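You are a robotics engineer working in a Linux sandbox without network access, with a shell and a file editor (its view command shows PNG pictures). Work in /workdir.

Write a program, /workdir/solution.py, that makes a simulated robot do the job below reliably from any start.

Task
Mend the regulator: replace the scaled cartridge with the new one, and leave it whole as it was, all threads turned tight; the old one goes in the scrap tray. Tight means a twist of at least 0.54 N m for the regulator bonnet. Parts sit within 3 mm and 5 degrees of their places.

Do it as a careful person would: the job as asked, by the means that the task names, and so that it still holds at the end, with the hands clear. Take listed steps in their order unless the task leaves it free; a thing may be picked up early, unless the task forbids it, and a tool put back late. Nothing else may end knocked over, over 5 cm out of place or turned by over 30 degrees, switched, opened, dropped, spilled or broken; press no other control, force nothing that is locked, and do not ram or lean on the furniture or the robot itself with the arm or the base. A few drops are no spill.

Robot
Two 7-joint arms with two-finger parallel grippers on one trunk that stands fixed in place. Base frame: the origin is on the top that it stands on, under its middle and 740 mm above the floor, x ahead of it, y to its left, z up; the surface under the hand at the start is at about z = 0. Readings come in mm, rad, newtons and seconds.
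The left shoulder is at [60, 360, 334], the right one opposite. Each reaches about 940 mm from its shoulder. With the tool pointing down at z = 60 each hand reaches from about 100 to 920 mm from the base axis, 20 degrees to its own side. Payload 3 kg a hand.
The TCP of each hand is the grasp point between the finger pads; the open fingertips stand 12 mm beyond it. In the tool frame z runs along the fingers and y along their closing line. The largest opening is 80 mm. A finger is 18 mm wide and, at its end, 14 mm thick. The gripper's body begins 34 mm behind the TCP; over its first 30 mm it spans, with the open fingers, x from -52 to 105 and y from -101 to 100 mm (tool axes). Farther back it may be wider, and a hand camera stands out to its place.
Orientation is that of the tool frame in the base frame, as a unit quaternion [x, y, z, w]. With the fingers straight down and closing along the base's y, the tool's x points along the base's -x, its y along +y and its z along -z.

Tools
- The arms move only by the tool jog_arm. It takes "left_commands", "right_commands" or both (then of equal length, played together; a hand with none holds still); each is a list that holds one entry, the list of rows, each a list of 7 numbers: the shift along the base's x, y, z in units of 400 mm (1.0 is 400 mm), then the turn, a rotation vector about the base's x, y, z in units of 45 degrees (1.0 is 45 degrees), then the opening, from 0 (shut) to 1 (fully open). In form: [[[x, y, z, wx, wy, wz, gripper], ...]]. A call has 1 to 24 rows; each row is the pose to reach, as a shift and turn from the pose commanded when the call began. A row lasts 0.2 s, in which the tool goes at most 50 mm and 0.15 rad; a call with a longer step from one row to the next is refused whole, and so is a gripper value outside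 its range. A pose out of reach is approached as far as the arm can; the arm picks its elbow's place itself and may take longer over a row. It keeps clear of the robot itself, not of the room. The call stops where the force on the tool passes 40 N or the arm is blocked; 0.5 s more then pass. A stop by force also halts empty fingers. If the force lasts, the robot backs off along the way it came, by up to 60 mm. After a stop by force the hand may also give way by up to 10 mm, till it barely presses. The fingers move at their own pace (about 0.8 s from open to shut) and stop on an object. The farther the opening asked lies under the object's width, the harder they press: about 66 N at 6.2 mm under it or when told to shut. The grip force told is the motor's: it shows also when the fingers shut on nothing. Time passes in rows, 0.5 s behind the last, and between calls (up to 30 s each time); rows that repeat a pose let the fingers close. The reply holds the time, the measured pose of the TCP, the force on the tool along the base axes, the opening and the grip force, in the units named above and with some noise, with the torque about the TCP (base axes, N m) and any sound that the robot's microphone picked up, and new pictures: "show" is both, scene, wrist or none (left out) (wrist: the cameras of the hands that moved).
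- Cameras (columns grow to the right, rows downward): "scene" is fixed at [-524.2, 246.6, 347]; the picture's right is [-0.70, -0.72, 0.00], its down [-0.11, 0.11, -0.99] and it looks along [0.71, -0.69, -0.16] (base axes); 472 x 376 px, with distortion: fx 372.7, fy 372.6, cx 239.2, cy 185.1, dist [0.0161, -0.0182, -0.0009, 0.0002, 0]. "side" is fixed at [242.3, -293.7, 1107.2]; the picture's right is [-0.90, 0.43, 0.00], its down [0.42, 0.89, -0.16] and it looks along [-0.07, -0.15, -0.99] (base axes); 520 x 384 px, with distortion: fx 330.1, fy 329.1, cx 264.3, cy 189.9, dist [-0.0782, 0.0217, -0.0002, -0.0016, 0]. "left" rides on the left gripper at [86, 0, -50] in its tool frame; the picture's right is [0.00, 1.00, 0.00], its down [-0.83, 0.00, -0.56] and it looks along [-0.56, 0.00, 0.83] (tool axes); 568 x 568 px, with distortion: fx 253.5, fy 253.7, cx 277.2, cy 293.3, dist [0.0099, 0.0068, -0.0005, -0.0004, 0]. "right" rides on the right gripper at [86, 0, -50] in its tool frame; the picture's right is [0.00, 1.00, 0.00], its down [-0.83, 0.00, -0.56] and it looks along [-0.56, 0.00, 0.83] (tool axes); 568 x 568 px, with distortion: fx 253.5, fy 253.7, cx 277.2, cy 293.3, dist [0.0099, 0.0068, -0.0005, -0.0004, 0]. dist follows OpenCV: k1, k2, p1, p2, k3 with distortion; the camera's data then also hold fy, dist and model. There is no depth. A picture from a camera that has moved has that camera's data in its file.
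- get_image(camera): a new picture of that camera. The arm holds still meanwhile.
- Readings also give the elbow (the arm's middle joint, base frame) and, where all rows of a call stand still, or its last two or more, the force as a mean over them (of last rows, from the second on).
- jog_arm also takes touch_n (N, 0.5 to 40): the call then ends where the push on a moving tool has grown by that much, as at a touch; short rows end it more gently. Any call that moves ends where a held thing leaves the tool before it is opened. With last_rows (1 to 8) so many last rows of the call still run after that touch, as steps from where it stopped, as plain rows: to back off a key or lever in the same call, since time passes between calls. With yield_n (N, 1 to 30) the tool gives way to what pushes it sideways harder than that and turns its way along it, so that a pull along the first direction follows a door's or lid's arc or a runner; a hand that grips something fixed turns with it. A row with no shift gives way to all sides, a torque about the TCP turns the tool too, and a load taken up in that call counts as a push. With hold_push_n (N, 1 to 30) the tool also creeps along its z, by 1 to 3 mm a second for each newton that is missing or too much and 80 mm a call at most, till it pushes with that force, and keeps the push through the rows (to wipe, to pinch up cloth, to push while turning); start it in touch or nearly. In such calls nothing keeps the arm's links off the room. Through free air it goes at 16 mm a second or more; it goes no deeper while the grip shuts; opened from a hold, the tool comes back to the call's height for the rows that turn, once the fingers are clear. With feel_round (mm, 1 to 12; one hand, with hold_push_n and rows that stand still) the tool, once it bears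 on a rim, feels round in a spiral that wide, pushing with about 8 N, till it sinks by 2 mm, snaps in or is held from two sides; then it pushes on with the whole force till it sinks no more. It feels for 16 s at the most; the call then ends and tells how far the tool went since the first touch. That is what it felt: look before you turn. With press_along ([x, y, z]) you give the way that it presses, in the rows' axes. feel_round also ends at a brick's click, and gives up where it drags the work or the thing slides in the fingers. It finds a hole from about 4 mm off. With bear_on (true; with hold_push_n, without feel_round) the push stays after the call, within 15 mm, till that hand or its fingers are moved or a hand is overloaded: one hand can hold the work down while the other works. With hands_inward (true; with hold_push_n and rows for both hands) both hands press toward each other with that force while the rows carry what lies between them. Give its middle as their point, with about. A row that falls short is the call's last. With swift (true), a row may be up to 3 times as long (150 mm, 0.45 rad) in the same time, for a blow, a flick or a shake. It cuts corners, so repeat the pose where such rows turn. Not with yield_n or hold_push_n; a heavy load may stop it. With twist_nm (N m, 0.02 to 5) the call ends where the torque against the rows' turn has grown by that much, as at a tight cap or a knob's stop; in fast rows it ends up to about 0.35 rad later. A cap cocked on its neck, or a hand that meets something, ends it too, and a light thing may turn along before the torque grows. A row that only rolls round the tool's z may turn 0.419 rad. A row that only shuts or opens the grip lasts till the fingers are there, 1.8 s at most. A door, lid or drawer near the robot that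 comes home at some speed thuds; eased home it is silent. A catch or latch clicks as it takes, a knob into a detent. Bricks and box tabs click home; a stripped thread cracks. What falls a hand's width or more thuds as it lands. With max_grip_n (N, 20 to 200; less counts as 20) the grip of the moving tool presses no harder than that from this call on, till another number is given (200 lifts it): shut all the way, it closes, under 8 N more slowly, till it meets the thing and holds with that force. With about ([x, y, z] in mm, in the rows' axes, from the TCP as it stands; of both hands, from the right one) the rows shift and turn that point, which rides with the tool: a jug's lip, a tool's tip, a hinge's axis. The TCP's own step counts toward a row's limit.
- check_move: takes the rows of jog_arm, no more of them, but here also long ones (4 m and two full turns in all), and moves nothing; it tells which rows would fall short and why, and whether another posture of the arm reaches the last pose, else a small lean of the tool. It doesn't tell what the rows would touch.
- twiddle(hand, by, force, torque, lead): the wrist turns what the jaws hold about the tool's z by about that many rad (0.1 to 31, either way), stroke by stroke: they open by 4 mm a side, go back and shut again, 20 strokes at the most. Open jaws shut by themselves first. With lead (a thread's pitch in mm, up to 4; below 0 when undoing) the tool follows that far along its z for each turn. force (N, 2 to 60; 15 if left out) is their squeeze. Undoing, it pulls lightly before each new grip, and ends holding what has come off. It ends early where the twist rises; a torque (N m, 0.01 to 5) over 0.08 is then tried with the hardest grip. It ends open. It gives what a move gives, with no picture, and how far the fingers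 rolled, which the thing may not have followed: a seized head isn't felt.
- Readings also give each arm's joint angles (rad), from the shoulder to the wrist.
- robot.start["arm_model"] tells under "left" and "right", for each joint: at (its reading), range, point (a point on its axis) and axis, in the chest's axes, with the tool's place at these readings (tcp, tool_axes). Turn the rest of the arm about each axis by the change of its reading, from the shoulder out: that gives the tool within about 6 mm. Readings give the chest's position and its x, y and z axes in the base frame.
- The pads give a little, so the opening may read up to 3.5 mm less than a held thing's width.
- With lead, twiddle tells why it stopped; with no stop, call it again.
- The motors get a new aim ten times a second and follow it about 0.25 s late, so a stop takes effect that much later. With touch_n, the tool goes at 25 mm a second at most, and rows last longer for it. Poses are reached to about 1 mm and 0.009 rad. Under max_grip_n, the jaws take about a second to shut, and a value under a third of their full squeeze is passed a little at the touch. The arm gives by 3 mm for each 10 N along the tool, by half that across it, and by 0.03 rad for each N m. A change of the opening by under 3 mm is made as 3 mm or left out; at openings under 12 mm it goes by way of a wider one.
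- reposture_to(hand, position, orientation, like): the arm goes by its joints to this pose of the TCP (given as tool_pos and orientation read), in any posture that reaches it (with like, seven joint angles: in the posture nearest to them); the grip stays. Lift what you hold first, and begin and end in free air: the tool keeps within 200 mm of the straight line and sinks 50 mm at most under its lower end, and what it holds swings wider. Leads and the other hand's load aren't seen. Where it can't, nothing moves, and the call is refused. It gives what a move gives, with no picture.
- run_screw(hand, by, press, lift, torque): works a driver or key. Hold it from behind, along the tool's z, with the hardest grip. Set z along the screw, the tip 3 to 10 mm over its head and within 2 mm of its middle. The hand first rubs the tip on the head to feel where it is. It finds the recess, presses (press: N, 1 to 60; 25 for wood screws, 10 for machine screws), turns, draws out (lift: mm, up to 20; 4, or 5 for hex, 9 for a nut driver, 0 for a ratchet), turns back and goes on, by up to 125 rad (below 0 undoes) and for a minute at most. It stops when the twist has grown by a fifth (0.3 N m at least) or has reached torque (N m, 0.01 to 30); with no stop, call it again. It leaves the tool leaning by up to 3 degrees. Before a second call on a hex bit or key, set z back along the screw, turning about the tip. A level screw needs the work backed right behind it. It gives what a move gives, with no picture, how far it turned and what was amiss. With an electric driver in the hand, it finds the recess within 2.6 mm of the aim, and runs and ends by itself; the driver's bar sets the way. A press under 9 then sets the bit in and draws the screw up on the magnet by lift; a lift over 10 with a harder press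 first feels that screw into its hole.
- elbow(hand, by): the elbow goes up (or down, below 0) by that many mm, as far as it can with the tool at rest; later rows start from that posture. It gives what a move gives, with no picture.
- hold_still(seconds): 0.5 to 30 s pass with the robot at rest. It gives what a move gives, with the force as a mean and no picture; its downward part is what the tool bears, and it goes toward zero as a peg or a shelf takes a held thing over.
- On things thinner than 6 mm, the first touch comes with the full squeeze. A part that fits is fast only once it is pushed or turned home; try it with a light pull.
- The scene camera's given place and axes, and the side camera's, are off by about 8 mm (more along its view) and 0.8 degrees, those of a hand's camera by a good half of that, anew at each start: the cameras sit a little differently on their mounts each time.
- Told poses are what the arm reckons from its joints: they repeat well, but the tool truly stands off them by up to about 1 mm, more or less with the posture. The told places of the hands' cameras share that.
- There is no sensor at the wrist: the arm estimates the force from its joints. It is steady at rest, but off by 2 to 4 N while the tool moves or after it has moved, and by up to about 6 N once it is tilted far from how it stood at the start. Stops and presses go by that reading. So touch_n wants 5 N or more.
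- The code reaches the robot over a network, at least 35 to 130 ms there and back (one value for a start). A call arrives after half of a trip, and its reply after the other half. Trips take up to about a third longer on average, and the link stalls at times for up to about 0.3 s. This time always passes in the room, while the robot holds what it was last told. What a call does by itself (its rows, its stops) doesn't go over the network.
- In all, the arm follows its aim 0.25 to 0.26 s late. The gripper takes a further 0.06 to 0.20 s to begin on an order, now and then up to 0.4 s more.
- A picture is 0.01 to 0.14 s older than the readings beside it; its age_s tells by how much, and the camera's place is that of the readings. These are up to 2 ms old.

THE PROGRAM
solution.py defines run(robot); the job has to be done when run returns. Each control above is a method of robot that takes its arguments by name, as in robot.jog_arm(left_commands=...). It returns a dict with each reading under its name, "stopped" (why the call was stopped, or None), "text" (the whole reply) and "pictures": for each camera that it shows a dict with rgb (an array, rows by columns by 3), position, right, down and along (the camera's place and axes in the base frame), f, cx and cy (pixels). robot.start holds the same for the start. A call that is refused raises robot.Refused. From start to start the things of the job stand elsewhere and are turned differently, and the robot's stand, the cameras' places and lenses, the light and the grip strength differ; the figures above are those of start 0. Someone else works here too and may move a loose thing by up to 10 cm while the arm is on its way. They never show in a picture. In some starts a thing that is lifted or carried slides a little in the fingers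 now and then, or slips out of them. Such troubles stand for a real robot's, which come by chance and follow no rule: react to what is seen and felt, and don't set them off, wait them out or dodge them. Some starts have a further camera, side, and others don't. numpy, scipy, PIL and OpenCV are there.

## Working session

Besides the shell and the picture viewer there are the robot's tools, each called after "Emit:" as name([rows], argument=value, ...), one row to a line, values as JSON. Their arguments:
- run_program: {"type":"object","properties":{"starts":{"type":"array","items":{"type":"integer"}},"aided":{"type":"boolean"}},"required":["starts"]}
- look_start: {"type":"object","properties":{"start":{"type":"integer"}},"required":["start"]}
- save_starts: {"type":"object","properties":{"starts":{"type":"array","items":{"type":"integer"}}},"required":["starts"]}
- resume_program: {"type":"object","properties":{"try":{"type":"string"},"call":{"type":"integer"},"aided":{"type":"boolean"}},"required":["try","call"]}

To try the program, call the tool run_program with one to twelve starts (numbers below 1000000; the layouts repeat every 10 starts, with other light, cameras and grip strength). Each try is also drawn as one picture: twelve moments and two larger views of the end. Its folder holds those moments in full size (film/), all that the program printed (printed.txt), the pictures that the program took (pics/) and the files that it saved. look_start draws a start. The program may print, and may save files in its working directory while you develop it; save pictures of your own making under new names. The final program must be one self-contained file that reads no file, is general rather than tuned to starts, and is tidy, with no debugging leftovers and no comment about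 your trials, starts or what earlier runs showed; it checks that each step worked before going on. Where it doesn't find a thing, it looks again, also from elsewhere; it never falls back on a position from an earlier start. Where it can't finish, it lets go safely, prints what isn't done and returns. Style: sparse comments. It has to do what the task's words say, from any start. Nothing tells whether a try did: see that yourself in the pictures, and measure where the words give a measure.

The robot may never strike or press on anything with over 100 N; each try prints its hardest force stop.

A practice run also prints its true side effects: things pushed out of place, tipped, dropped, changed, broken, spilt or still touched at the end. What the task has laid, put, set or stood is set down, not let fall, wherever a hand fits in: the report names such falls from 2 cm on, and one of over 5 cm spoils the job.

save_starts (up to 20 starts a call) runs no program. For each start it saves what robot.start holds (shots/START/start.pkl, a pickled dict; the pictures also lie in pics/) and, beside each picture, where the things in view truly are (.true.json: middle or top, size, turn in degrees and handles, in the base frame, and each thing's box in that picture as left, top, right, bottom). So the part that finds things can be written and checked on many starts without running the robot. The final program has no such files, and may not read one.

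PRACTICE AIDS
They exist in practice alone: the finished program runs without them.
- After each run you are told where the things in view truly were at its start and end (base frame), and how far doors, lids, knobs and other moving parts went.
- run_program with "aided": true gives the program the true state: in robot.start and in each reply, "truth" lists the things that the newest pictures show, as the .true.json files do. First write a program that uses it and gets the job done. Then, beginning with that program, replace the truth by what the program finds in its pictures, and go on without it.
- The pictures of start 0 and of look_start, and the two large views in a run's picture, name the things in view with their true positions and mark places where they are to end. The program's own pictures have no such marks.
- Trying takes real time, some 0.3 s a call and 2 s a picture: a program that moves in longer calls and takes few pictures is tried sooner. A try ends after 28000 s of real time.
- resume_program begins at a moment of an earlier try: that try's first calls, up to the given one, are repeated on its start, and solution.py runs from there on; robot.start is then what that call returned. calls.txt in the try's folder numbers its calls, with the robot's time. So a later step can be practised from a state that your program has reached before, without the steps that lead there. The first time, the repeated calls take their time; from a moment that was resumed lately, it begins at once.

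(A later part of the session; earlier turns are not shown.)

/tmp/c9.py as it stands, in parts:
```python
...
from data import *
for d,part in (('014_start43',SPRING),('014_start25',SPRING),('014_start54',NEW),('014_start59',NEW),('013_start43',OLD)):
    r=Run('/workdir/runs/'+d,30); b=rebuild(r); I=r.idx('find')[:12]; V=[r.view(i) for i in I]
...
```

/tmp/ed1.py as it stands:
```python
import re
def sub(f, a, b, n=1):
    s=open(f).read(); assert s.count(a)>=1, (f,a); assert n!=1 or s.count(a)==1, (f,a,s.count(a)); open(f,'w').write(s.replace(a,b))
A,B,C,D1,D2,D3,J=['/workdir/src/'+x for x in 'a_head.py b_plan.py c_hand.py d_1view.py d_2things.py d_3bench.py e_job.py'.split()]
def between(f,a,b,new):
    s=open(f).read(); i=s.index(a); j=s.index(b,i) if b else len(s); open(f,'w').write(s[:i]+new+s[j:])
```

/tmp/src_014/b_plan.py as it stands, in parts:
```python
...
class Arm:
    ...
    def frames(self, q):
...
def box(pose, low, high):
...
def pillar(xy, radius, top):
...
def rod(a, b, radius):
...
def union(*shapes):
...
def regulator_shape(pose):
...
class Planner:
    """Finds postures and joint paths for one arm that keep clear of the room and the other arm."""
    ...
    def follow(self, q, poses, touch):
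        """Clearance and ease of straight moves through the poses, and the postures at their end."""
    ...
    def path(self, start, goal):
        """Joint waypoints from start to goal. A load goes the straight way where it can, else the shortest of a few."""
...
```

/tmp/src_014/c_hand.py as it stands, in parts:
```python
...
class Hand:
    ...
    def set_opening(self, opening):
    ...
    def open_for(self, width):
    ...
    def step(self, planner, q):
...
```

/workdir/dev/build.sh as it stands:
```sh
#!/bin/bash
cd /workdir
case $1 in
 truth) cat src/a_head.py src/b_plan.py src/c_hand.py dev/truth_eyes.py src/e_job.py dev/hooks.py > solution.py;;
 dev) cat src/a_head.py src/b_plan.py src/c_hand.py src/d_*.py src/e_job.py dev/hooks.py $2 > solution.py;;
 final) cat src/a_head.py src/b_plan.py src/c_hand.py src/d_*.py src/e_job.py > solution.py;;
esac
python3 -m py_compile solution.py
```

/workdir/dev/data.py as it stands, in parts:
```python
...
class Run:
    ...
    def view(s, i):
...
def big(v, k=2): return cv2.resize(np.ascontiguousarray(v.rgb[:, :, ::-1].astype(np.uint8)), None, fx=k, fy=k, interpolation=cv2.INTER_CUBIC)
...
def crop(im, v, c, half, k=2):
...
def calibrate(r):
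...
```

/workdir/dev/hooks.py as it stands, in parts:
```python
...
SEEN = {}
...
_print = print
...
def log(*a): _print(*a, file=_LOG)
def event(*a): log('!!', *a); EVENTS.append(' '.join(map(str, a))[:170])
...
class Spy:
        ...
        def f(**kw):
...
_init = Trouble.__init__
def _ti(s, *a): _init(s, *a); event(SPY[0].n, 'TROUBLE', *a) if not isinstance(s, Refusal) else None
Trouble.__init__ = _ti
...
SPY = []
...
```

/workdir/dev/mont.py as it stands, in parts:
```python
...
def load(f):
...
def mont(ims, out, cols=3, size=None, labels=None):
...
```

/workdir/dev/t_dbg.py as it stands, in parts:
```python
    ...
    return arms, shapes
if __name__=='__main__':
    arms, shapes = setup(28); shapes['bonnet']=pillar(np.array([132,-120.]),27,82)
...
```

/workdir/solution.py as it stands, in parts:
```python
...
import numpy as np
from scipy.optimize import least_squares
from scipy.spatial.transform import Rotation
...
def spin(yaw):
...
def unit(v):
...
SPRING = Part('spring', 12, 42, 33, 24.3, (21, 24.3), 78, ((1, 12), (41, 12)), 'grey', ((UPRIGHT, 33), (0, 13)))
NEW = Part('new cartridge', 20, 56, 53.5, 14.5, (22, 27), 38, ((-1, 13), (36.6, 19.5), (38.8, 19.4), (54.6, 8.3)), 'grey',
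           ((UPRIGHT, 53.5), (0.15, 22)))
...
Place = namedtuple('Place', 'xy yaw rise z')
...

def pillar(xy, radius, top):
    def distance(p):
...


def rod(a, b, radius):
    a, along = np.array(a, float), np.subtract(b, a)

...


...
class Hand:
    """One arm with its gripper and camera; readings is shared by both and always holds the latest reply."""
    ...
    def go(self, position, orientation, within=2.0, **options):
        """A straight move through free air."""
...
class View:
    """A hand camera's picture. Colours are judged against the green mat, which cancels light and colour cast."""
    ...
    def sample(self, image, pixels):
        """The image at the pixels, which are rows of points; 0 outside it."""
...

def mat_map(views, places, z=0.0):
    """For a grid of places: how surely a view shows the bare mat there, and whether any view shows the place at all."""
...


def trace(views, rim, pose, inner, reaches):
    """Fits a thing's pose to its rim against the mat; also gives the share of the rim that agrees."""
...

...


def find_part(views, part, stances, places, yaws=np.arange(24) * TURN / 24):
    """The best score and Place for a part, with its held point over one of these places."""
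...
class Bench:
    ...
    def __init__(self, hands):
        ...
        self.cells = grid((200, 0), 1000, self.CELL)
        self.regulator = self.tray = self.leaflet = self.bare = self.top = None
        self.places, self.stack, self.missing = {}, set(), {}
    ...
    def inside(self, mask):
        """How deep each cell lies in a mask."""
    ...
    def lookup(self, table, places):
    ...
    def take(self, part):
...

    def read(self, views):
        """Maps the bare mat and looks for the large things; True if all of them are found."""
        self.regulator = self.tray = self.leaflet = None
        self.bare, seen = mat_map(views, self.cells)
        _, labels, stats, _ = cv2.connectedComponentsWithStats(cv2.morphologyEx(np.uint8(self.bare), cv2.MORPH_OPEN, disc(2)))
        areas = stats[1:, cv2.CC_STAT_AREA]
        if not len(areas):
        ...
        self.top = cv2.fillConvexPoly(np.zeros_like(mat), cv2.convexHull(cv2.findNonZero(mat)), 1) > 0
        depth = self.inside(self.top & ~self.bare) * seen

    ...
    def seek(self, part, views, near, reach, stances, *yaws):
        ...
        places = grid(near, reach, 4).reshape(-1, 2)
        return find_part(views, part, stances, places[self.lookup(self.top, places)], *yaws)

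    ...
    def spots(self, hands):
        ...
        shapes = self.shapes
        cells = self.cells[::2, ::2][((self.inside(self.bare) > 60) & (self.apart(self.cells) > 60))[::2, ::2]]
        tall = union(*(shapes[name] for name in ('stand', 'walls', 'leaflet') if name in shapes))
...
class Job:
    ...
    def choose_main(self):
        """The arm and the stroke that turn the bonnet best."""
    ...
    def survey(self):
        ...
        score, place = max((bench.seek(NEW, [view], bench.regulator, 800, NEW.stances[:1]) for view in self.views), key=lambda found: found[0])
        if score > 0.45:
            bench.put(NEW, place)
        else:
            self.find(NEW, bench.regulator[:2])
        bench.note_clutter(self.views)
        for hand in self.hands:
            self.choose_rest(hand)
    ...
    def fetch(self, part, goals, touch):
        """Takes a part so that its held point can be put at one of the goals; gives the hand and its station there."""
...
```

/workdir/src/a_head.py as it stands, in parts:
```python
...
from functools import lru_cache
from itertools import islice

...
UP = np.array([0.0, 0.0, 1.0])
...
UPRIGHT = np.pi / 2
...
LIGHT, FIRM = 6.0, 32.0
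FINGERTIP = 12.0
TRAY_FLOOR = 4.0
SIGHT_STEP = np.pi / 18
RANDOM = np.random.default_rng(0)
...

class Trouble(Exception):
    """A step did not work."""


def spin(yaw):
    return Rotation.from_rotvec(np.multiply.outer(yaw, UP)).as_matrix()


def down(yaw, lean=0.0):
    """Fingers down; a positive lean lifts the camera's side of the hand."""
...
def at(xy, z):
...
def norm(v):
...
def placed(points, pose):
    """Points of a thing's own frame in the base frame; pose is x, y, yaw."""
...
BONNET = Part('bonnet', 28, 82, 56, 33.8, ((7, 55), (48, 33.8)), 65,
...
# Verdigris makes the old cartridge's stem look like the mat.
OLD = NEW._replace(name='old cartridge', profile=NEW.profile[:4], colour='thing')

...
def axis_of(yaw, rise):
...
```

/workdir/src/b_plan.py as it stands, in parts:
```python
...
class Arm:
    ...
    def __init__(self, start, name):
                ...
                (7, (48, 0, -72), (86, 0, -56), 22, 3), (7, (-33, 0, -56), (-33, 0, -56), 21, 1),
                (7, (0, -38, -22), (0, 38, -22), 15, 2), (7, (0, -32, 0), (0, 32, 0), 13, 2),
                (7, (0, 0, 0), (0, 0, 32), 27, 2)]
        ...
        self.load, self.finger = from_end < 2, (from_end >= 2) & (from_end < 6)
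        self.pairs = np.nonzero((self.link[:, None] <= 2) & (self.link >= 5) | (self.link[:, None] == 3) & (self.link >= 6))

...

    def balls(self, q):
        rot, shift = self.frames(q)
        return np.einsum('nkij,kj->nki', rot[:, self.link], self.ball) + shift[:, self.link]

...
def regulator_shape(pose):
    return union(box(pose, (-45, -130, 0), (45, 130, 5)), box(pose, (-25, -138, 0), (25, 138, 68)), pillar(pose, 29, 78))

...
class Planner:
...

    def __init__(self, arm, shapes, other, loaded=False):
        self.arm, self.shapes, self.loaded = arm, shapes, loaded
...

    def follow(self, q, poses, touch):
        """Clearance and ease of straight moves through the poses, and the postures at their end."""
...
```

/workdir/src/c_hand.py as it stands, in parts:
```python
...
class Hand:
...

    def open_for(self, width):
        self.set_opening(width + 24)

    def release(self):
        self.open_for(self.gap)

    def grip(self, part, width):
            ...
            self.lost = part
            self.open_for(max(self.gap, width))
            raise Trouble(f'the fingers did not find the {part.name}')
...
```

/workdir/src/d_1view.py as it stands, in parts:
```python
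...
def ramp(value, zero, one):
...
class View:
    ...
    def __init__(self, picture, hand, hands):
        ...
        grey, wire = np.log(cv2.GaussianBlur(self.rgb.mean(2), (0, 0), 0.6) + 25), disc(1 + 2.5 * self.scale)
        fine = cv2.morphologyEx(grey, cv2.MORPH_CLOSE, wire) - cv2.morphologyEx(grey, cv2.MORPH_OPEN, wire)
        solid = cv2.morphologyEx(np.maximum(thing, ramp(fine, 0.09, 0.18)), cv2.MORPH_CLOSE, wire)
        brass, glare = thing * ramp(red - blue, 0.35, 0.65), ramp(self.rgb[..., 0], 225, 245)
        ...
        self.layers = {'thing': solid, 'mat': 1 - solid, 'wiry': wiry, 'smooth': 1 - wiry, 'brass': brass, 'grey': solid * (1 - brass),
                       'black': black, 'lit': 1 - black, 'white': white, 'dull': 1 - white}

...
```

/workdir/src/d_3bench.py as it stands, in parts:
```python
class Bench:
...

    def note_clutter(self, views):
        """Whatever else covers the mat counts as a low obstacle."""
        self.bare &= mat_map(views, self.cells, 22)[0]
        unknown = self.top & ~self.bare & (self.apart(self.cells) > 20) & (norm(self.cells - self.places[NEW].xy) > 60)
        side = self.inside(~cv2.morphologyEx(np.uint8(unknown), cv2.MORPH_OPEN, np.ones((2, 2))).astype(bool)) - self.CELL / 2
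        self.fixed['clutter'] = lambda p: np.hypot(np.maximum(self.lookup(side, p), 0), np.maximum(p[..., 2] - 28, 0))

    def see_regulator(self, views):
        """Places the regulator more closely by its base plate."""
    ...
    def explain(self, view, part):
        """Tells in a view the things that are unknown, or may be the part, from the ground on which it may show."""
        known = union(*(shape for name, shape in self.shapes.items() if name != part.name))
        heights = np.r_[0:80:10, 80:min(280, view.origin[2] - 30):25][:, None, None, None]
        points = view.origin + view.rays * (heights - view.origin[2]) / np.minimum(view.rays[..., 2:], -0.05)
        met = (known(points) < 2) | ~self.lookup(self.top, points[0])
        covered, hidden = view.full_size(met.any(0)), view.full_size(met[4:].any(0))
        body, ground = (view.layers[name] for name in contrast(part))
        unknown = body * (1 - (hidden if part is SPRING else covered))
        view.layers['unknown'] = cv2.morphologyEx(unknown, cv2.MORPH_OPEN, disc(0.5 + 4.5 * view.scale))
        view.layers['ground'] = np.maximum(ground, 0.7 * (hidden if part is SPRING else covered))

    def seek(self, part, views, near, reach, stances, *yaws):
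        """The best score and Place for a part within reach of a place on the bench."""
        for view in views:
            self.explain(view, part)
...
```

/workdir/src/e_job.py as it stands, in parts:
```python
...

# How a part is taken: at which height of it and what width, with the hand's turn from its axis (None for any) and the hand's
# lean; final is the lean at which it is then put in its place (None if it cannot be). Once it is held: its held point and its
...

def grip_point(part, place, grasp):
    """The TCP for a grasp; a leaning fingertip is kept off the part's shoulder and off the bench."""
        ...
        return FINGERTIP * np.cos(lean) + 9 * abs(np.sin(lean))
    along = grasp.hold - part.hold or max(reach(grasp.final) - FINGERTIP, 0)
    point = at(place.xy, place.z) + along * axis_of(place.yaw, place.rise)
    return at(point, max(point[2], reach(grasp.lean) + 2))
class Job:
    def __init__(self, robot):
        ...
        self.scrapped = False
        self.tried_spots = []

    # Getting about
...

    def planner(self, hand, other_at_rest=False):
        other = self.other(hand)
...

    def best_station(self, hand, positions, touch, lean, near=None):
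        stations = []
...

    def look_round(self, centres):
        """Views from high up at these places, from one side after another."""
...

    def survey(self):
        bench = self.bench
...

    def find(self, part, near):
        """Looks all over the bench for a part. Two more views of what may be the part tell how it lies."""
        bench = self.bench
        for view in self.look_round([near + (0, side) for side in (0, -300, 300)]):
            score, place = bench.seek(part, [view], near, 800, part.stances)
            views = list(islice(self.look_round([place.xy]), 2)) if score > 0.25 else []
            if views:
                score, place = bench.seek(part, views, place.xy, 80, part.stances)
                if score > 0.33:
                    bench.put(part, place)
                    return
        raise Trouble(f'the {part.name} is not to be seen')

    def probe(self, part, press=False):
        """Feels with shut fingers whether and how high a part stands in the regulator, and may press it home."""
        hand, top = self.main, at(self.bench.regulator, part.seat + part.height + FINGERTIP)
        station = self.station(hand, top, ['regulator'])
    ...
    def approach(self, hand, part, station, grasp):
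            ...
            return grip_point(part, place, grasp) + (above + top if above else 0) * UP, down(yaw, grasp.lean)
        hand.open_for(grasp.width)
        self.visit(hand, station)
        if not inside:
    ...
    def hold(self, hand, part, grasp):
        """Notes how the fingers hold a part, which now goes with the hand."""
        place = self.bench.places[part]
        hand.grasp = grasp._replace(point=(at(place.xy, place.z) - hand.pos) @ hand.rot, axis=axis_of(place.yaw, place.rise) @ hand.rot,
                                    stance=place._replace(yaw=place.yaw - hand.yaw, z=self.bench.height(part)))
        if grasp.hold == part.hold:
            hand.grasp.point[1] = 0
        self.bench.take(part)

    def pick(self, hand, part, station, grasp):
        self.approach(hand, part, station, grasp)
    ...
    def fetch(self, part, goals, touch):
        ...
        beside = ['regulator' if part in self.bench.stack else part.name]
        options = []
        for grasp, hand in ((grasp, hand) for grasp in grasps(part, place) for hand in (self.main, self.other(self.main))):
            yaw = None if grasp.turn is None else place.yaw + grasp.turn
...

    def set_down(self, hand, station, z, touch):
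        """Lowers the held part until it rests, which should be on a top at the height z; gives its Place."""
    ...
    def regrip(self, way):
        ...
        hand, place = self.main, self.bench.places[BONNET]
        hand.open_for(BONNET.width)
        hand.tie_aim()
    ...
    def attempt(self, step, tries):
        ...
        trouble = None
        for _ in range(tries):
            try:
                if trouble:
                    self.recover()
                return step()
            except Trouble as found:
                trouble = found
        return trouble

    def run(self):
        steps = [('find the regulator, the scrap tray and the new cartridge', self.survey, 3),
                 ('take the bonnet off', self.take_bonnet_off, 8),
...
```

View /workdir/view/a.png

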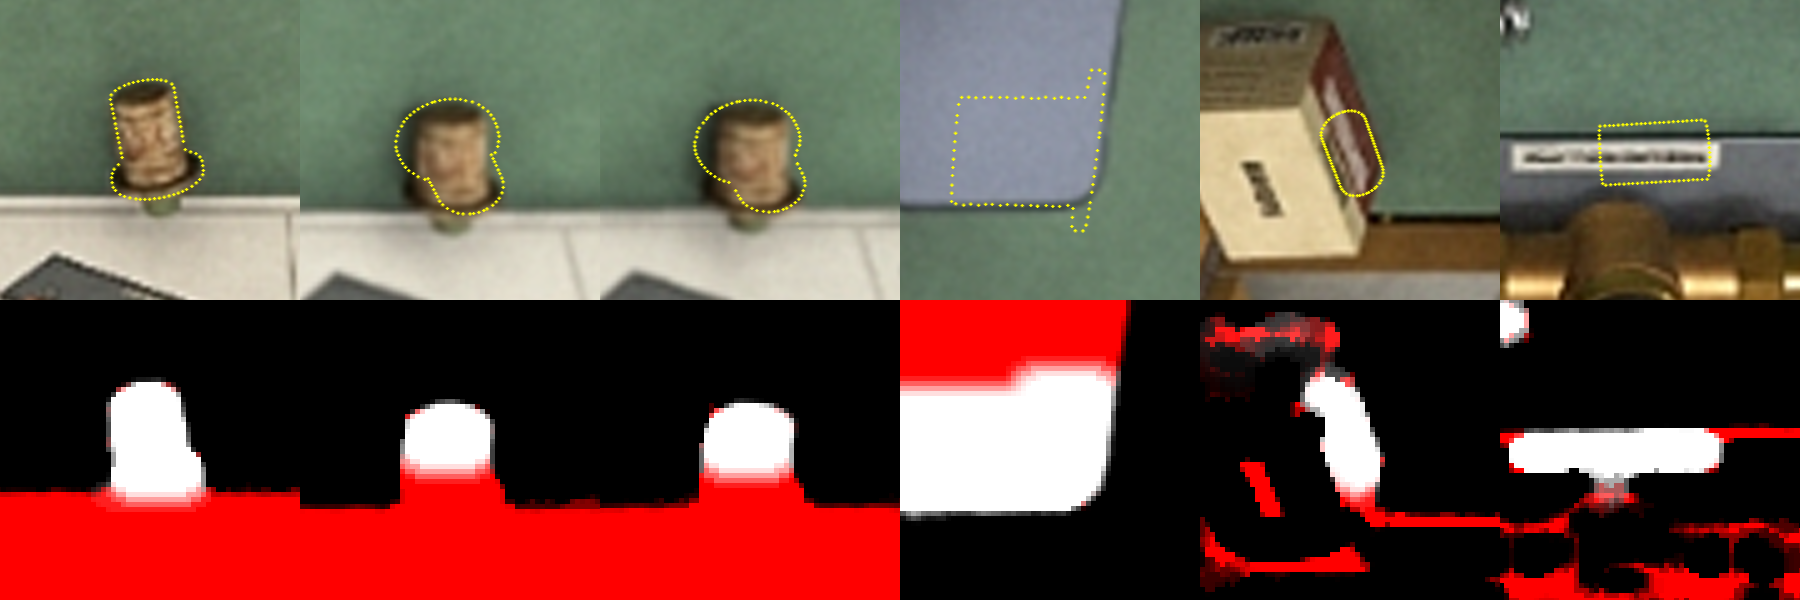

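```bash
cd /workdir; python3 - <<'E'
exec(open('/tmp/ed1.py').read())
sub(B,"union(box(pose, (-45, -130, 0), (45, 130, 5)), box(pose, (-25, -138, 0), (25, 138, 68)), pillar(pose, 29, 78))",
"""union(box(pose, (-45, -130, 0), (45, 130, 5)), box(pose, (-7, -118, 0), (7, 118, 48)), pillar(pose, 29, 78),
                 *(rod(*placed([(0, -half, 48), (0, half, 48)], pose), radius) for half, radius in ((128, 14), (66, 23))))""")
E
cat > /tmp/v7.py <<'E'
import sys; sys.path.insert(0,'/workdir/dev')
from data import *
ims=[]
for d,ids in (('014_start54',(9,12,13)),('014_start51',(9,10)),('014_start25',(17,))):
    r=Run('/workdir/runs/'+d,30); calibrate(r); sh=regulator_shape(r.reg)
    for i in ids:
        v=r.view(i); k=int(round(3/v.scale**.7)); a=big(v,k)
        P=np.stack(np.meshgrid(np.arange(-50,50,1.),np.arange(-150,150,1.),np.arange(6,90,1.)),-1).reshape(-1,3); P=placed(P,r.reg); P=P[abs(sh(P)+.5)<.6]
        m=np.zeros(a.shape[:2],np.uint8); u=((v.project(P)+.5)*k-.5).astype(int); u=u[(u>0).all(1)&(u<len(a)).all(1)]; m[u[:,1],u[:,0]]=1
        m=cv2.morphologyEx(m,cv2.MORPH_CLOSE,disc(6)); cv2.drawContours(a,cv2.findContours(m,cv2.RETR_EXTERNAL,cv2.CHAIN_APPROX_NONE)[0],-1,(0,255,255),1)
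        ims.append(crop(a,v,at(r.reg,40),330,k))
mont(ims,'view/a.png',3,560)
E
python3 /tmp/v7.py
```

```text
(no output)
```

View /workdir/view/a.png

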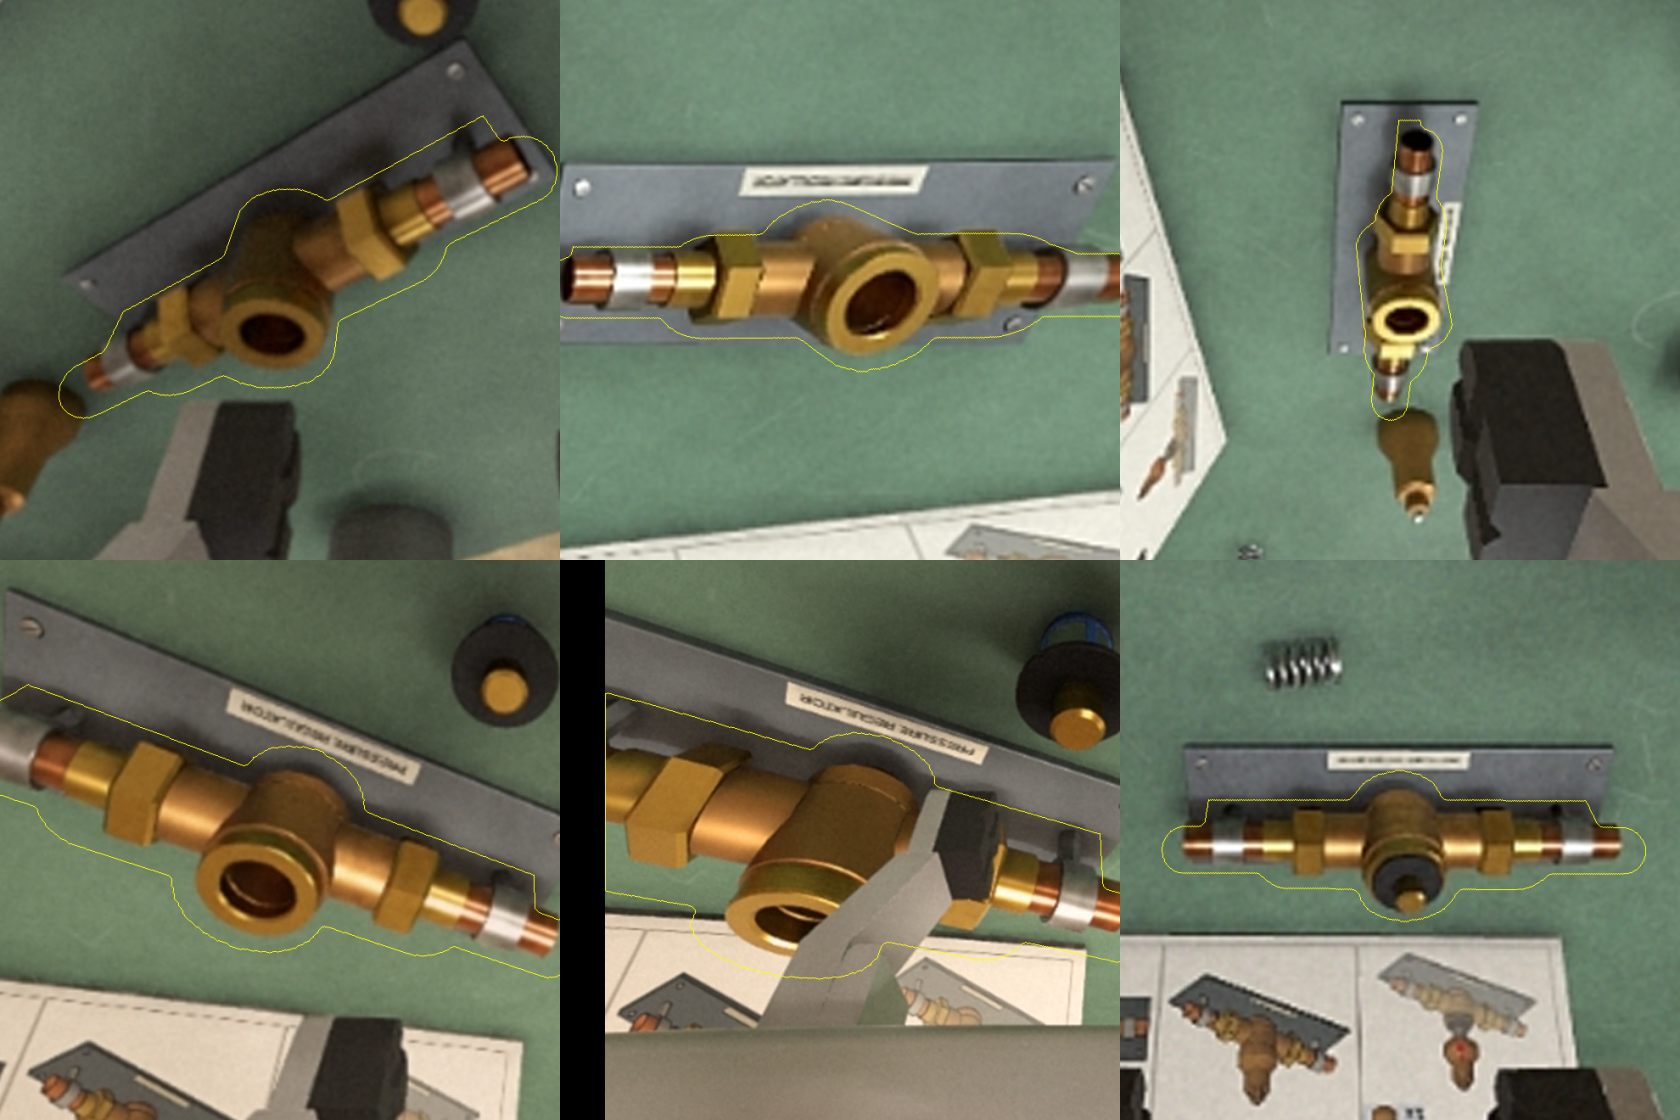

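```bash
cd /workdir; python3 - <<'E'
exec(open('/tmp/ed1.py').read())
sub(B,"pillar(pose, 29, 78),","pillar(pose, 27, 78),")
sub(B,"(0, -half, 48), (0, half, 48)], pose), radius) for half, radius in ((128, 14), (66, 23))","(0, -half, 46), (0, half, 46)], pose), radius) for half, radius in ((123, 14), (63, 22))")
# fingers follow the opening
sub(B,"(7, (0, -38, -22), (0, 38, -22), 15, 2), (7, (0, -32, 0), (0, 32, 0), 13, 2),","(7, (0, -13, -22), (0, 13, -22), 15, 2), (7, (0, -7, 0), (0, 7, 0), 12, 2),")
sub(B,"""        self.pairs = np""","""        self.spread = np.outer(self.finger * np.sign((self.ball - self.tcp) @ self.tool[:, 1]), self.tool[:, 1] / 2)
        self.pairs = np""")
sub(B,"""    def balls(self, q):
        rot, shift = self.frames(q)
        return np.einsum('nkij,kj->nki', rot[:, self.link], self.ball) + shift[:, self.link]""","""    def balls(self, q, opening=80):
        rot, shift = self.frames(q)
        return np.einsum('nkij,kj->nki', rot[:, self.link], self.ball + opening * self.spread) + shift[:, self.link]""")
between(B,"    def __init__(self, arm, shapes, other, loaded=False):","    def follow(",'''    def __init__(self, arm, shapes, other, opening, loaded):
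        self.arm, self.shapes, self.opening, self.loaded = arm, shapes, opening, loaded
        self.used = ~arm.load | loaded
        self.others = other[0].balls(other[1])[0][~other[0].load], other[0].radius[~other[0].load]

    def gaps(self, balls, touch):
        """Clearance of the arm's balls from the room. At work the hand may come close to the bench and to the things named in
        touch, and the fingers feel their way past the others."""
        arm = self.arm
        gaps = {name: shape(balls) - arm.radius for name, shape in self.shapes.items()}
        gaps['bench'] = balls[..., 2] - arm.radius - (75 if touch is None else np.array([75] * 6 + [25, 0])[arm.link])
        if touch is None:
            return np.min(list(gaps.values()), 0)
        for name in gaps.keys() & {'bench', *touch}:
            gaps[name] = np.where(arm.finger | arm.load, np.inf, gaps[name] * np.where(arm.link == 7, 4, 1))
        return np.min(list(gaps.values()), 0) + 10 * arm.finger

    def hand_room(self, position, orientation, touch):
        """Clearance of the hand alone on its way down to a pose."""
        arm = self.arm
        balls = position + (arm.ball + self.opening * arm.spread - arm.tcp) @ arm.tool @ orientation.T
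        return self.gaps(balls + np.arange(0, 90, 10)[:, None, None] * UP, touch)[:, self.used & (arm.link == 7)].min()

    def room(self, q, touch=None):
        """Clearance of the postures q from the room, the other arm, the arm itself and its joints' limits."""
        arm = self.arm
        balls = arm.balls(q, self.opening)
        centres, radii = self.others
        squares = (balls ** 2).sum(-1)[..., None] + (centres ** 2).sum(-1) - 2 * balls @ centres.T
        gaps = np.minimum(self.gaps(balls, touch), (np.sqrt(abs(squares)) - radii).min(-1) - arm.radius - 10)
        gap = (gaps - np.where(arm.link < 6, 12, 0))[:, self.used & (arm.link > 1)].min(1)
        a, b = arm.pairs
        own = (norm(balls[:, a] - balls[:, b]) - arm.radius[a] - arm.radius[b])[:, self.used[b]].min(1)
        limits = np.minimum(q - arm.low, arm.high - q).reshape(-1, 7).min(1)
        return np.minimum.reduce([gap, own, 250 * limits])

''')
sub(C,"""    def open_for(self, width):
        self.set_opening(width + 24)

    def release(self):
        self.open_for(self.gap)
""","""    def open(self, opening):
        for _ in range(3):
            self.set_opening(opening)
            if self.gap > self.opening - 4:
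                return

    def release(self):
        self.open(self.gap + PLAY)
""")
sub(C,"self.open_for(max(self.gap, width))","self.open(max(self.gap, width) + PLAY)")
sub(A,"FINGERTIP = 12.0\n","FINGERTIP = 12.0\nPLAY = 24.0\n")
sub(A,'''class Trouble(Exception):
    """A step did not work."""
''','''class Trouble(Exception):
    """A step did not work; it uses up so many of the step's tries."""

    def __init__(self, what, tries=1):
        super().__init__(what)
        self.tries = tries
''')
sub(J,"hand.open_for(BONNET.width)","hand.open(BONNET.width + PLAY)",0)
between(J,"# How a part is taken","def grip_point",'''# How a part is taken: at which height of it, what width and with what opening, with the hand's turn from its axis (None for
# any) and the hand's lean; final is the lean at which it is then put in its place (None if it cannot be). Once it is held: its
# held point and its axis in the tool frame, and its Place with the yaw counted from the hand's.
Grasp = namedtuple('Grasp', 'hold width opening turn lean final point axis stance', defaults=(None,) * 3)


def straight(part, lean=0.0):
    return Grasp(part.hold, part.width, part.width + PLAY, None, lean, lean)


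def grasps(part, place):
    """A lying part is taken so that the hand can stand it up, or else just so that it can be carried."""
    if place.rise == UPRIGHT:
        return [straight(part, lean) for lean in (0.0, 0.25, -0.35, 0.45)]
    tip = UPRIGHT - place.rise
    erecting = [straight(part, lean)._replace(turn=turn, final=lean + (tip if turn else -tip))
                for turn, lean in ((np.pi, -0.3), (0, 0.7), (0, 0.5), (np.pi, 0.0), (0, 0.0))]
    holds = [(hold, width, 0) for hold, width in part.waists] + [(part.height / 2, part.height, UPRIGHT)] * (part.height < 60)
    carrying = [Grasp(hold, width, width + 16, turn + flip, lean, lean if part is OLD else None)
                for lean in (0.0, 0.4, 0.75, -0.35) for hold, width, turn in holds for flip in (0, np.pi)]
    return carrying if part is OLD else erecting + carrying


''')
sub(J,"        self.tried_spots = []\n","        self.tried_spots, self.tried_grasps = [], []\n")
between(J,"    def planner(self","    def best_station(",'''    def planner(self, hand, opening=None):
        """A planner for the arm as things are, or for a later opening and with the other arm at rest."""
        other = self.other(hand)
        posture = other.q if opening is None or other.resting else other.rest
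        return Planner(hand.arm, self.bench.shapes, (other.arm, posture), opening or hand.gap, bool(hand.part))

    def station(self, hand, position, touch, yaw=None, lean=0.0, sweep=0.0, near=None, opening=58):
        return self.planner(hand, opening).station(hand.q if near is None else near, position, touch, yaw, lean, sweep)

''')
between(J,"    def look_round(self","    def survey(",'''    def look_round(self, centres, heights=(400,)):
        """Views from above at these places, from one side after another."""
        for centre, yaw in product(centres, (0, UPRIGHT, -UPRIGHT, np.pi)):
            for height, hand in product(heights, sorted(self.hands, key=lambda hand: norm(hand.pos[:2] - centre))):
                station = self.station(hand, at(centre, height) - (height - 140) / 2 * axis_of(yaw, 0), None, yaw)
                if station.room > 20:
                    self.visit(hand, station)
                    yield self.look(hand)
                    break

''')
sub(A,"import islice","import islice, product")
between(J,"    def find(self","    def probe(",'''    def find(self, part, near):
        """Looks all over the bench for a part. Two closer views of what may be the part tell how it lies."""
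        bench, doubted = self.bench, []
        for view in self.look_round([near + (0, side) for side in (0, -300, 300)]):
            score, place = bench.seek(part, [view], near, 800, part.stances)
            if score > 0.25 and sum(norm(place.xy - xy) < 40 for xy in doubted) < 2:
                doubted.append(place.xy)
                views = list(islice(self.look_round([place.xy], (250, 400)), 2)) or [view]
                score, place = bench.seek(part, views, place.xy, 80, part.stances)
                if score > 0.33:
                    bench.put(part, place)
                    bench.note_clutter([view] + views)
                    return
        raise Trouble(f'the {part.name} is not to be seen', 6)

''')
sub(J,"        hand.open_for(grasp.width)\n","        hand.open(grasp.opening)\n")
between(J,"        options = []\n        for grasp, hand in","    def set_down(",'''        tried = [grasp for was, xy, grasp in self.tried_grasps if was is part and norm(xy - place.xy) < 20]
        best = -np.inf,
        for grasp, hand in product(grasps(part, place), (self.main, self.other(self.main))):
            position, yaw = grip_point(part, place, grasp), None if grasp.turn is None else place.yaw + grasp.turn
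            handicap = 8 * (grasp.final is None) + 12 * tried.count(grasp)
            most = 20 if yaw is None else min(self.planner(hand, grasp.opening).hand_room(position, down(yaw, grasp.lean), beside), 20)
            if most >= 3 and most - handicap > best[0] + 1:
                source = self.station(hand, position, beside, yaw, grasp.lean, opening=grasp.opening)
                goal = source.room >= 3 and grasp.final is not None and self.best_station(hand, goals, touch, grasp.final, source.q)
                direct = goal and goal.room >= 6
                merit = min(source.room, goal.room if direct else 20, 20) - handicap - 20 * (grasp.final is not None and not direct)
                if source.room >= 3 and merit > best[0]:
                    best = merit, hand, grasp, source, direct and goal
        if len(best) == 1:
            self.bench.lose(part, place.xy)
            raise Trouble(f'the {part.name} is out of clear reach', 4)
        _, hand, grasp, source, goal = best
        self.tried_grasps.append((part, place.xy, grasp))
        self.pick(hand, part, source, grasp)
        if not goal:
            self.park(hand, self.hands)
            raise Trouble(f'the {part.name} cannot be taken all the way')
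        return hand, goal

''')
sub(J,"""        for _ in range(tries):
            try:
                if trouble:
                    self.recover()
                return step()
            except Trouble as found:
                trouble = found
""","""        while tries > 0:
            try:
                if trouble:
                    self.recover()
                return step()
            except Trouble as found:
                trouble = found
                tries -= found.tries
""")
sub(J,"self.survey, 3)","self.survey, 8)")
sub(J,", 12),",", 16),",0)
# layers
sub(D1,"        fine = cv2.morphologyEx(grey, cv2.MORPH_CLOSE, wire) - cv2.morphologyEx(grey, cv2.MORPH_OPEN, wire)\n","        fine = (cv2.morphologyEx(grey, cv2.MORPH_CLOSE, wire) - cv2.morphologyEx(grey, cv2.MORPH_OPEN, wire)) / (0.72 + self.scale / 2)\n")
sub(D1,"'dull': 1 - white}","'dull': 1 - white,\n                       'brown': np.maximum(thing * ramp(red - blue, 0.08, 0.22), black)}")
sub(A,"colour='thing')","colour='brown')")
between(D3,"    def note_clutter(","    def see_regulator(",'''    def note_clutter(self, views):
        """Whatever else covers the mat in all views so far counts as a low obstacle."""
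        self.seen_bare = self.seen_bare | np.array([mat_map(views, self.cells, z)[0] for z in (0, 22)])
        self.bare = self.seen_bare.all(0)
        self.fixed.pop('clutter', None)
        self.parts_near |= np.any([norm(self.cells - place.xy) < 60 for place in self.places.values()], 0) & self.fresh
        unknown = self.top & ~self.bare & (self.apart(self.cells) > 20) & ~self.parts_near
''')
E
grep -n "note_clutter" -A8 src/d_3bench.py | head -20
```

```text
89:    def note_clutter(self, views):
90-        """Whatever else covers the mat in all views so far counts as a low obstacle."""
91-        self.seen_bare = self.seen_bare | np.array([mat_map(views, self.cells, z)[0] for z in (0, 22)])
92-        self.bare = self.seen_bare.all(0)
93-        self.fixed.pop('clutter', None)
94-        self.parts_near |= np.any([norm(self.cells - place.xy) < 60 for place in self.places.values()], 0) & self.fresh
95-        unknown = self.top & ~self.bare & (self.apart(self.cells) > 20) & ~self.parts_near
96-    def see_regulator(self, views):
97-        """Places the regulator more closely by its base plate."""
```

```bash
cd /workdir; python3 - <<'E'
exec(open('/tmp/ed1.py').read())
between(D3,"    def note_clutter(","    def see_regulator(",'''    def note_clutter(self, views):
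        """Whatever else covers the mat, in all views so far, counts as a low obstacle."""
        if 'clutter' not in self.fixed:
            self.clutter = self.top & (self.apart(self.cells) > 20) & (norm(self.cells - self.places[NEW].xy) > 60)
        self.carve(views)
        self.clutter = binary_opening(self.clutter & ~self.bare.all(0), np.ones((2, 2)))
        side = self.inside(~self.clutter) - self.inside(self.clutter) + self.CELL * (self.clutter - 0.5)
        self.fixed['clutter'] = lambda p: prism(self.lookup(side, p), p[..., 2] - 28)

''')
sub(D3,"""    def read(self, views):
        \"\"\"Maps the bare mat and looks for the large things; True if all of them are found.\"\"\"
        self.regulator = self.tray = self.leaflet = None
        self.bare, seen = mat_map(views, self.cells)
        _, labels, stats, _ = cv2.connectedComponentsWithStats(cv2.morphologyEx(np.uint8(self.bare), cv2.MORPH_OPEN, disc(2)))
""","""    def carve(self, views):
        \"\"\"Notes where the views show that there is nothing on the mat, and nothing a little above it.\"\"\"
        for view, (level, z) in product(views, enumerate((0, 22))):
            pixels = view.project(np.insert(self.cells, 2, z, 2))
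            self.bare[level] |= view.sample(cv2.erode(view.layers['mat'] * view.clear, disc(1)), pixels) > 0.6
            self.seen[level] |= view.sample(view.clear, pixels) > 0.5

    def read(self, views):
        \"\"\"Maps the bare mat and looks for the large things; True if all of them are found.\"\"\"
        self.regulator = self.tray = self.leaflet = None
        self.carve(views)
        _, labels, stats, _ = cv2.connectedComponentsWithStats(cv2.morphologyEx(np.uint8(self.bare[0]), cv2.MORPH_OPEN, disc(2)))
""")
sub(D3,"self.top & ~self.bare) * seen","self.top & ~self.bare[0]) * self.seen[0]")
sub(D3,"self.regulator = self.tray = self.leaflet = self.bare = self.top = None","self.bare, self.seen = np.zeros((2, 2, *self.cells.shape[:2]), bool)\n        self.regulator = self.tray = self.leaflet = self.top = self.clutter = None")
sub(D3,"self.inside(self.bare) > 60","self.inside(self.bare.all(0)) > 60")
sub(D3,"""        return find_part(views, part, stances, places[self.lookup(self.top, places)], *yaws)""","""        places = places[self.lookup(self.top, places)]
        return find_part(views, part, stances, places[self.apart(places, [part.name]) > -8], *yaws)""")
between(D2,"def mat_map(","def trace(","")
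between(B,"def pillar(","def rod(",'''def prism(side, above):
    """The distance from an upright shape, given those from its side and its top."""
    return np.hypot(np.maximum(side, 0), np.maximum(above, 0)) + np.minimum(np.maximum(side, above), 0)


def pillar(xy, radius, top):
    return lambda p: prism(norm(p[..., :2] - xy[:2]) - radius, p[..., 2] - top)


''')
sub(A,"from scipy.optimize","from scipy.ndimage import binary_opening\nfrom scipy.optimize")
sub(J,"""        if score > 0.45:
            bench.put(NEW, place)
        else:
            self.find(NEW, bench.regulator[:2])
        bench.note_clutter(self.views)
""","""        if score > 0.45:
            bench.put(NEW, place)
            bench.note_clutter([])
        else:
            self.find(NEW, bench.regulator[:2])
""")
sub('/workdir/dev/hooks.py',"def _ti(s, *a): _init(s, *a); event(SPY[0].n, 'TROUBLE', *a)","def _ti(s, *a): _init(s, *a); event(SPY[0].n, 'TROUBLE', a[0])")
E
cat > dev/drop.py <<'E'

# ---------------- practice only: lets go of each carried part once ----------------
_DONE = set(); _RNG = []; WHICH = globals().get('WHICH', ('take_bonnet_off', 'take_spring_out', 'scrap_old', 'fit_new', 'fit', 'screw_on'))
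def _step_name():
    names = [f.function for f in _in.stack(0)]
    return next((n for n in ('take_bonnet_off', 'take_spring_out', 'scrap_old', 'fit_new', 'screw_on', 'fit') if n in names), None)
def _maybe(hand, way, chance):
    if not _RNG: _RNG.append(np.random.default_rng(int(np.asarray(hand.robot.start['pictures']['left']['rgb'], int).sum())))
    name = _step_name()
    if hand.part and name in WHICH and name not in _DONE and _RNG[0].random() < chance:
        _DONE.add(name); event(SPY[0].n, 'INJECT', hand.part.name, hand.pos)
        way = np.array(way, float); n = 4; wait = _RNG[0].integers(0, 3)
        rows = [[*map(float, way * (k + 1) / n / 400), 0, 0, 0, 0 if k < wait else (hand.gap + 9) / 80] for k in range(n)]
        r = hand.robot.jog_arm(**{hand.name + '_commands': [rows]}); hand.readings.update(r); hand.aim, hand.aim_rot = hand.pos, hand.rot
        hand.robot.hold_still(seconds=2)
        hand.set_opening(0)
_hstep = Hand.step
def _hs(hand, planner, q):
    way = hand.arm.pose(q)[0] - hand.pos
    _maybe(hand, unit(way) * min(norm(way), 110), 0.5)
    return _hstep(hand, planner, q)
Hand.step = _hs
_jrise = Job.rise
def _jr(job, hand):
    if hand.part and hand.pos[2] < 140:
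        hand.go(at(hand.aim, 140), hand.aim_rot, within=5)
        _maybe(hand, (0, 0, 70), 0.3)
    return _jrise(job, hand)
Job.rise = _jr
_jfind = Job.find
def _jf(job, part, near):
    try: _jfind(job, part, near)
    finally:
        p = job.bench.places.get(part); t = [v for k, v in SEEN.items() if part.name.replace('old', 'scaled') in k and 'spanner' not in k][0]
        event(SPY[0].n, 'FIND', part.name, p and np.round(at(p.xy, p.z) + (part.height / 2 - part.hold) * axis_of(p.yaw, p.rise)), p and '%.1f' % p.rise, 'true', t['centre'], t['tilt'], 'n', t['n'], 'rel', np.round((t['centre'] - at(job.bench.regulator, 0)) @ spin(job.bench.regulator[2])))
Job.find = _jf
E
dev/build.sh dev dev/drop.py; python3 /tmp/c9.py
cat > /tmp/mock.py <<'E'
# smoke test: replays the survey of an old run, then plans grasps of lying parts
import sys, os, glob, pickle, numpy as np
os.chdir('/tmp'); os.makedirs('mk',exist_ok=True); os.chdir('mk')
exec(open('/workdir/solution.py').read())
import time
def setup(d,more=()):
    d='/workdir/runs/'+d
    start=pickle.load(open(d+'/p00.pkl','rb'))
    class R:
        Refused=KeyError
        def __init__(s): s.start=start
    job=Job(R())
    def view(i):
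        p=pickle.load(open(d+'/p%02d.pkl'%i,'rb')); job.hands[0].readings.update(p['read']); return View(p['pic'],job.hands[p['cam']=='left'],job.hands)
    job.views+=[view(i) for i in range(1,5)]
    for h in job.hands: h.rest=h.q
    SPY.append(type('S',(),{'n':0}))
    job.survey(); st,job.main=job.choose_main()
    job.pick=lambda *a: _print('   pick',a[0].name,'%.0f'%a[2].room,a[3][:6]); job.park=lambda *a: None
    for p in (BONNET,SPRING,OLD): job.bench.take(p)
    job.bench.note_clutter([view(i) for i in more])
    return job
def test(job,part,xy,yaw):
    t=time.time(); job.bench.put(part,Place(np.array(xy,float),yaw,*part.stances[1]))
    try: r=job.fetch(part,at(job.bench.regulator,part.seat+part.hold)[None],['regulator'])[1].room
    except Trouble as e: r=e
    _print(part.name,xy,yaw,r,'%.1fs'%(time.time()-t)); job.bench.take(part)
if __name__=='__main__':
    job=setup('014_start54',(12,13,14)); test(job,NEW,(388.5,-422),3.27)
    job=setup('014_start43',(14,15,16)); test(job,SPRING,(475,218),0); test(job,SPRING,(451,218),np.pi); test(job,OLD,(478,80),0.2)
    test(job,SPRING,(331,120),1.57); test(job,SPRING,(271,150),1.0); test(job,NEW,(335,140),1.57);  test(job,NEW,(365,50),1.57); test(job,BONNET,(380,50),1.57)
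    job=setup('014_start59',(12,13,14)); test(job,NEW,(310,-388),0.25)
E
python3 /tmp/mock.py
```

```text
014_start43 [463. 218.  13.]
   0.92 U 6 | 0.90 U 5 | 0.68 L0 1 | 0.66 L270 379 | 0.92 L0 1 | 0.73 L180 4 | 0.58 L3 3 | 0.85 U 5 | 0.85 L183 1 | 0.64 L0 2 | 0.74 L3 1 | 0.91 L0 1
   0.91 U 5 | 0.76 L0 1 | 0.58 L180 1 | 0.68 L180 1 | 0.75 L0 1 | 0.54 L180 1 | 0.63 L0 2 | 0.76 L176 2 | 0.72 L183 1 | 0.65 L3 1 | 0.81 L3 0
014_start25 [198.  92.  13.]
   0.47 L93 4 | 0.75 L93 0 | 0.85 L97 1 | 0.90 L97 1 | 0.52 L101 2 | 0.95 U 5 | 0.95 U 5 | 0.52 L273 93 | 0.90 U 3 | 0.66 L101 2 | 0.42 L97 3 | 0.95 L277 0
   0.56 L270 2 | 0.77 L97 1 | 0.87 L97 1 | 0.69 L277 2 | 0.66 L277 2 | 0.86 L281 0 | 0.72 L97 1 | 0.71 L97 1 | 0.74 L97 1 | 0.48 L101 2 | 0.63 L277 2
014_start54 [ 412. -417.   18.]
   0.49 L183 3 | 0.57 L187 1 | 0.51 L180 1 | 0.61 L183 1 | 0.60 L183 2 | 0.51 L183 1 | 0.61 L187 1 | 0.58 L183 2 | 0.54 L180 1 | 0.62 L183 1 | 0.61 L183 3 | 0.53 L187 1
   0.50 L187 1 | 0.52 L183 1 | 0.55 L183 1 | 0.61 L183 2 | 0.53 L183 1 | 0.53 L183 1 | 0.59 L183 2 | 0.53 L183 2 | 0.56 L183 1 | 0.61 L183 2 | 0.55 L187 1
014_start59 [ 289. -394.   18.]
   0.50 L0 5 | 0.68 L14 7 | 0.57 L3 6
   0.44 L14 5 | 0.44 L11 5
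013_start43 [453.  75.  18.]
   0.77 L11 2 | 0.60 L14 1 | 0.54 L213 8 | 0.68 L11 1 | 0.58 L217 7 | 0.62 L221 5 | 0.50 L206 7
   0.67 L11 1 | 0.52 L217 8 | 0.53 L11 1 | 0.55 L11 2 | 0.57 L217 7 | 0.51 L210 6
   pick right 17 (9, 27, 43, 0, 0.0, None)
new cartridge (388.5, -422) 3.27 the new cartridge cannot be taken all the way 1.4sAttributeError: 'NoneType' object has no attribute 'cos'

The above exception was the direct cause of the following exception:

Traceback (most recent call last):
  File "/tmp/mock.py", line 30, in <module>
    job=setup('014_start43',(14,15,16)); test(job,SPRING,(475,218),0); test(job,SPRING,(451,218),np.pi); test(job,OLD,(478,80),0.2)
                                         ~~~~^^^^^^^^^^^^^^^^^^^^^^^^
  File "/tmp/mock.py", line 25, in test
    try: r=job.fetch(part,at(job.bench.regulator,part.seat+part.hold)[None],['regulator'])[1].room
           ~~~~~~~~~^^^^^^^^^^^^^^^^^^^^^^^^^^^^^^^^^^^^^^^^^^^^^^^^^^^^^^^^^^^^^^^^^^^^^^
  File "<string>", line 1250, in fetch
  File "<string>", line 1013, in grip_point
  File "<string>", line 1012, in reach
TypeError: loop of ufunc does not support argument 0 of type NoneType which has no callable cos method
```

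```bash
cd /workdir; python3 - <<'E'
exec(open('/tmp/ed1.py').read())
sub(J,"""    along = grasp.hold - part.hold or max(reach(grasp.final) - FINGERTIP, 0)
""","""    along = grasp.hold - part.hold or max(reach(grasp.final or 0) - FINGERTIP, 0)
""")
between(J,"        place = self.bench.places[part]\n        hand.grasp = grasp._replace","    def pick(",'''        place = self.bench.places[part]
        point, axis = np.array([at(place.xy, place.z) - hand.pos, axis_of(place.yaw, place.rise)]) @ hand.rot
        point[1] = (part.hold - grasp.hold) * axis[1]
        hand.grasp = grasp._replace(point=point, axis=axis, stance=place._replace(yaw=place.yaw - hand.yaw, z=self.bench.height(part)))
        self.bench.take(part)

''')
between(D3,"        known = union(*(shape for name, shape in self.shapes.items() if name != part.name))","    def seek(",'''        heights = np.r_[0:80:10, 80:min(280, view.origin[2] - 30):25][:, None, None, None]
        points = view.origin + view.rays * (heights - view.origin[2]) / np.minimum(view.rays[..., 2:], -0.05)
        met = {name: shape(points) < 2 for name, shape in self.shapes.items() if name != part.name}
        off = ~self.lookup(self.top, points[0])
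        covered = view.full_size(np.any(list(met.values()), (0, 1)) | off)
        hidden = view.full_size(np.any([hits[4 if name == 'leaflet' else 1:].any(0) for name, hits in met.items()], 0) | off)
        body, ground = (view.layers[name] for name in contrast(part))
        unknown = np.maximum(body * (1 - covered), view.layers[part.colour] * (1 - hidden))
        view.layers['unknown'] = cv2.morphologyEx(unknown, cv2.MORPH_OPEN, disc(0.5 + 4.5 * view.scale))
        view.layers['ground'] = np.maximum(ground, 0.7 * np.maximum(hidden, covered * (1 - unknown)))

''')
E
cat > /tmp/v8.py <<'E'
import sys; sys.path.insert(0,'/workdir/dev')
from data import *
ims=[]
for d,ids in (('014_start54',(12,)),('014_start51',(9,)),('014_start59',(14,)),('013_start43',(10,)),('014_start48',(10,))):
    r=Run('/workdir/runs/'+d,30); calibrate(r)
    for i in ids:
        v=r.view(i)
        red, green, blue = np.moveaxis(np.log(cv2.GaussianBlur(v.rgb, (0, 0), 0.7) + 4), 2, 0); tone = np.stack([red - green, blue - green, green], 2)
        red, blue, light = np.moveaxis(tone - mat_tone(tone), 2, 0)
        ims+=[big(v,1),np.uint8(255*np.dstack([ramp(blue-red,0.25,0.5),v.layers['black'],ramp(red-blue,.08,.22)*v.layers['thing']]))]
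mont(ims[::2]+ims[1::2],'view/a.png',5,400)
E
python3 /tmp/v8.py
```

```text
(no output)
```

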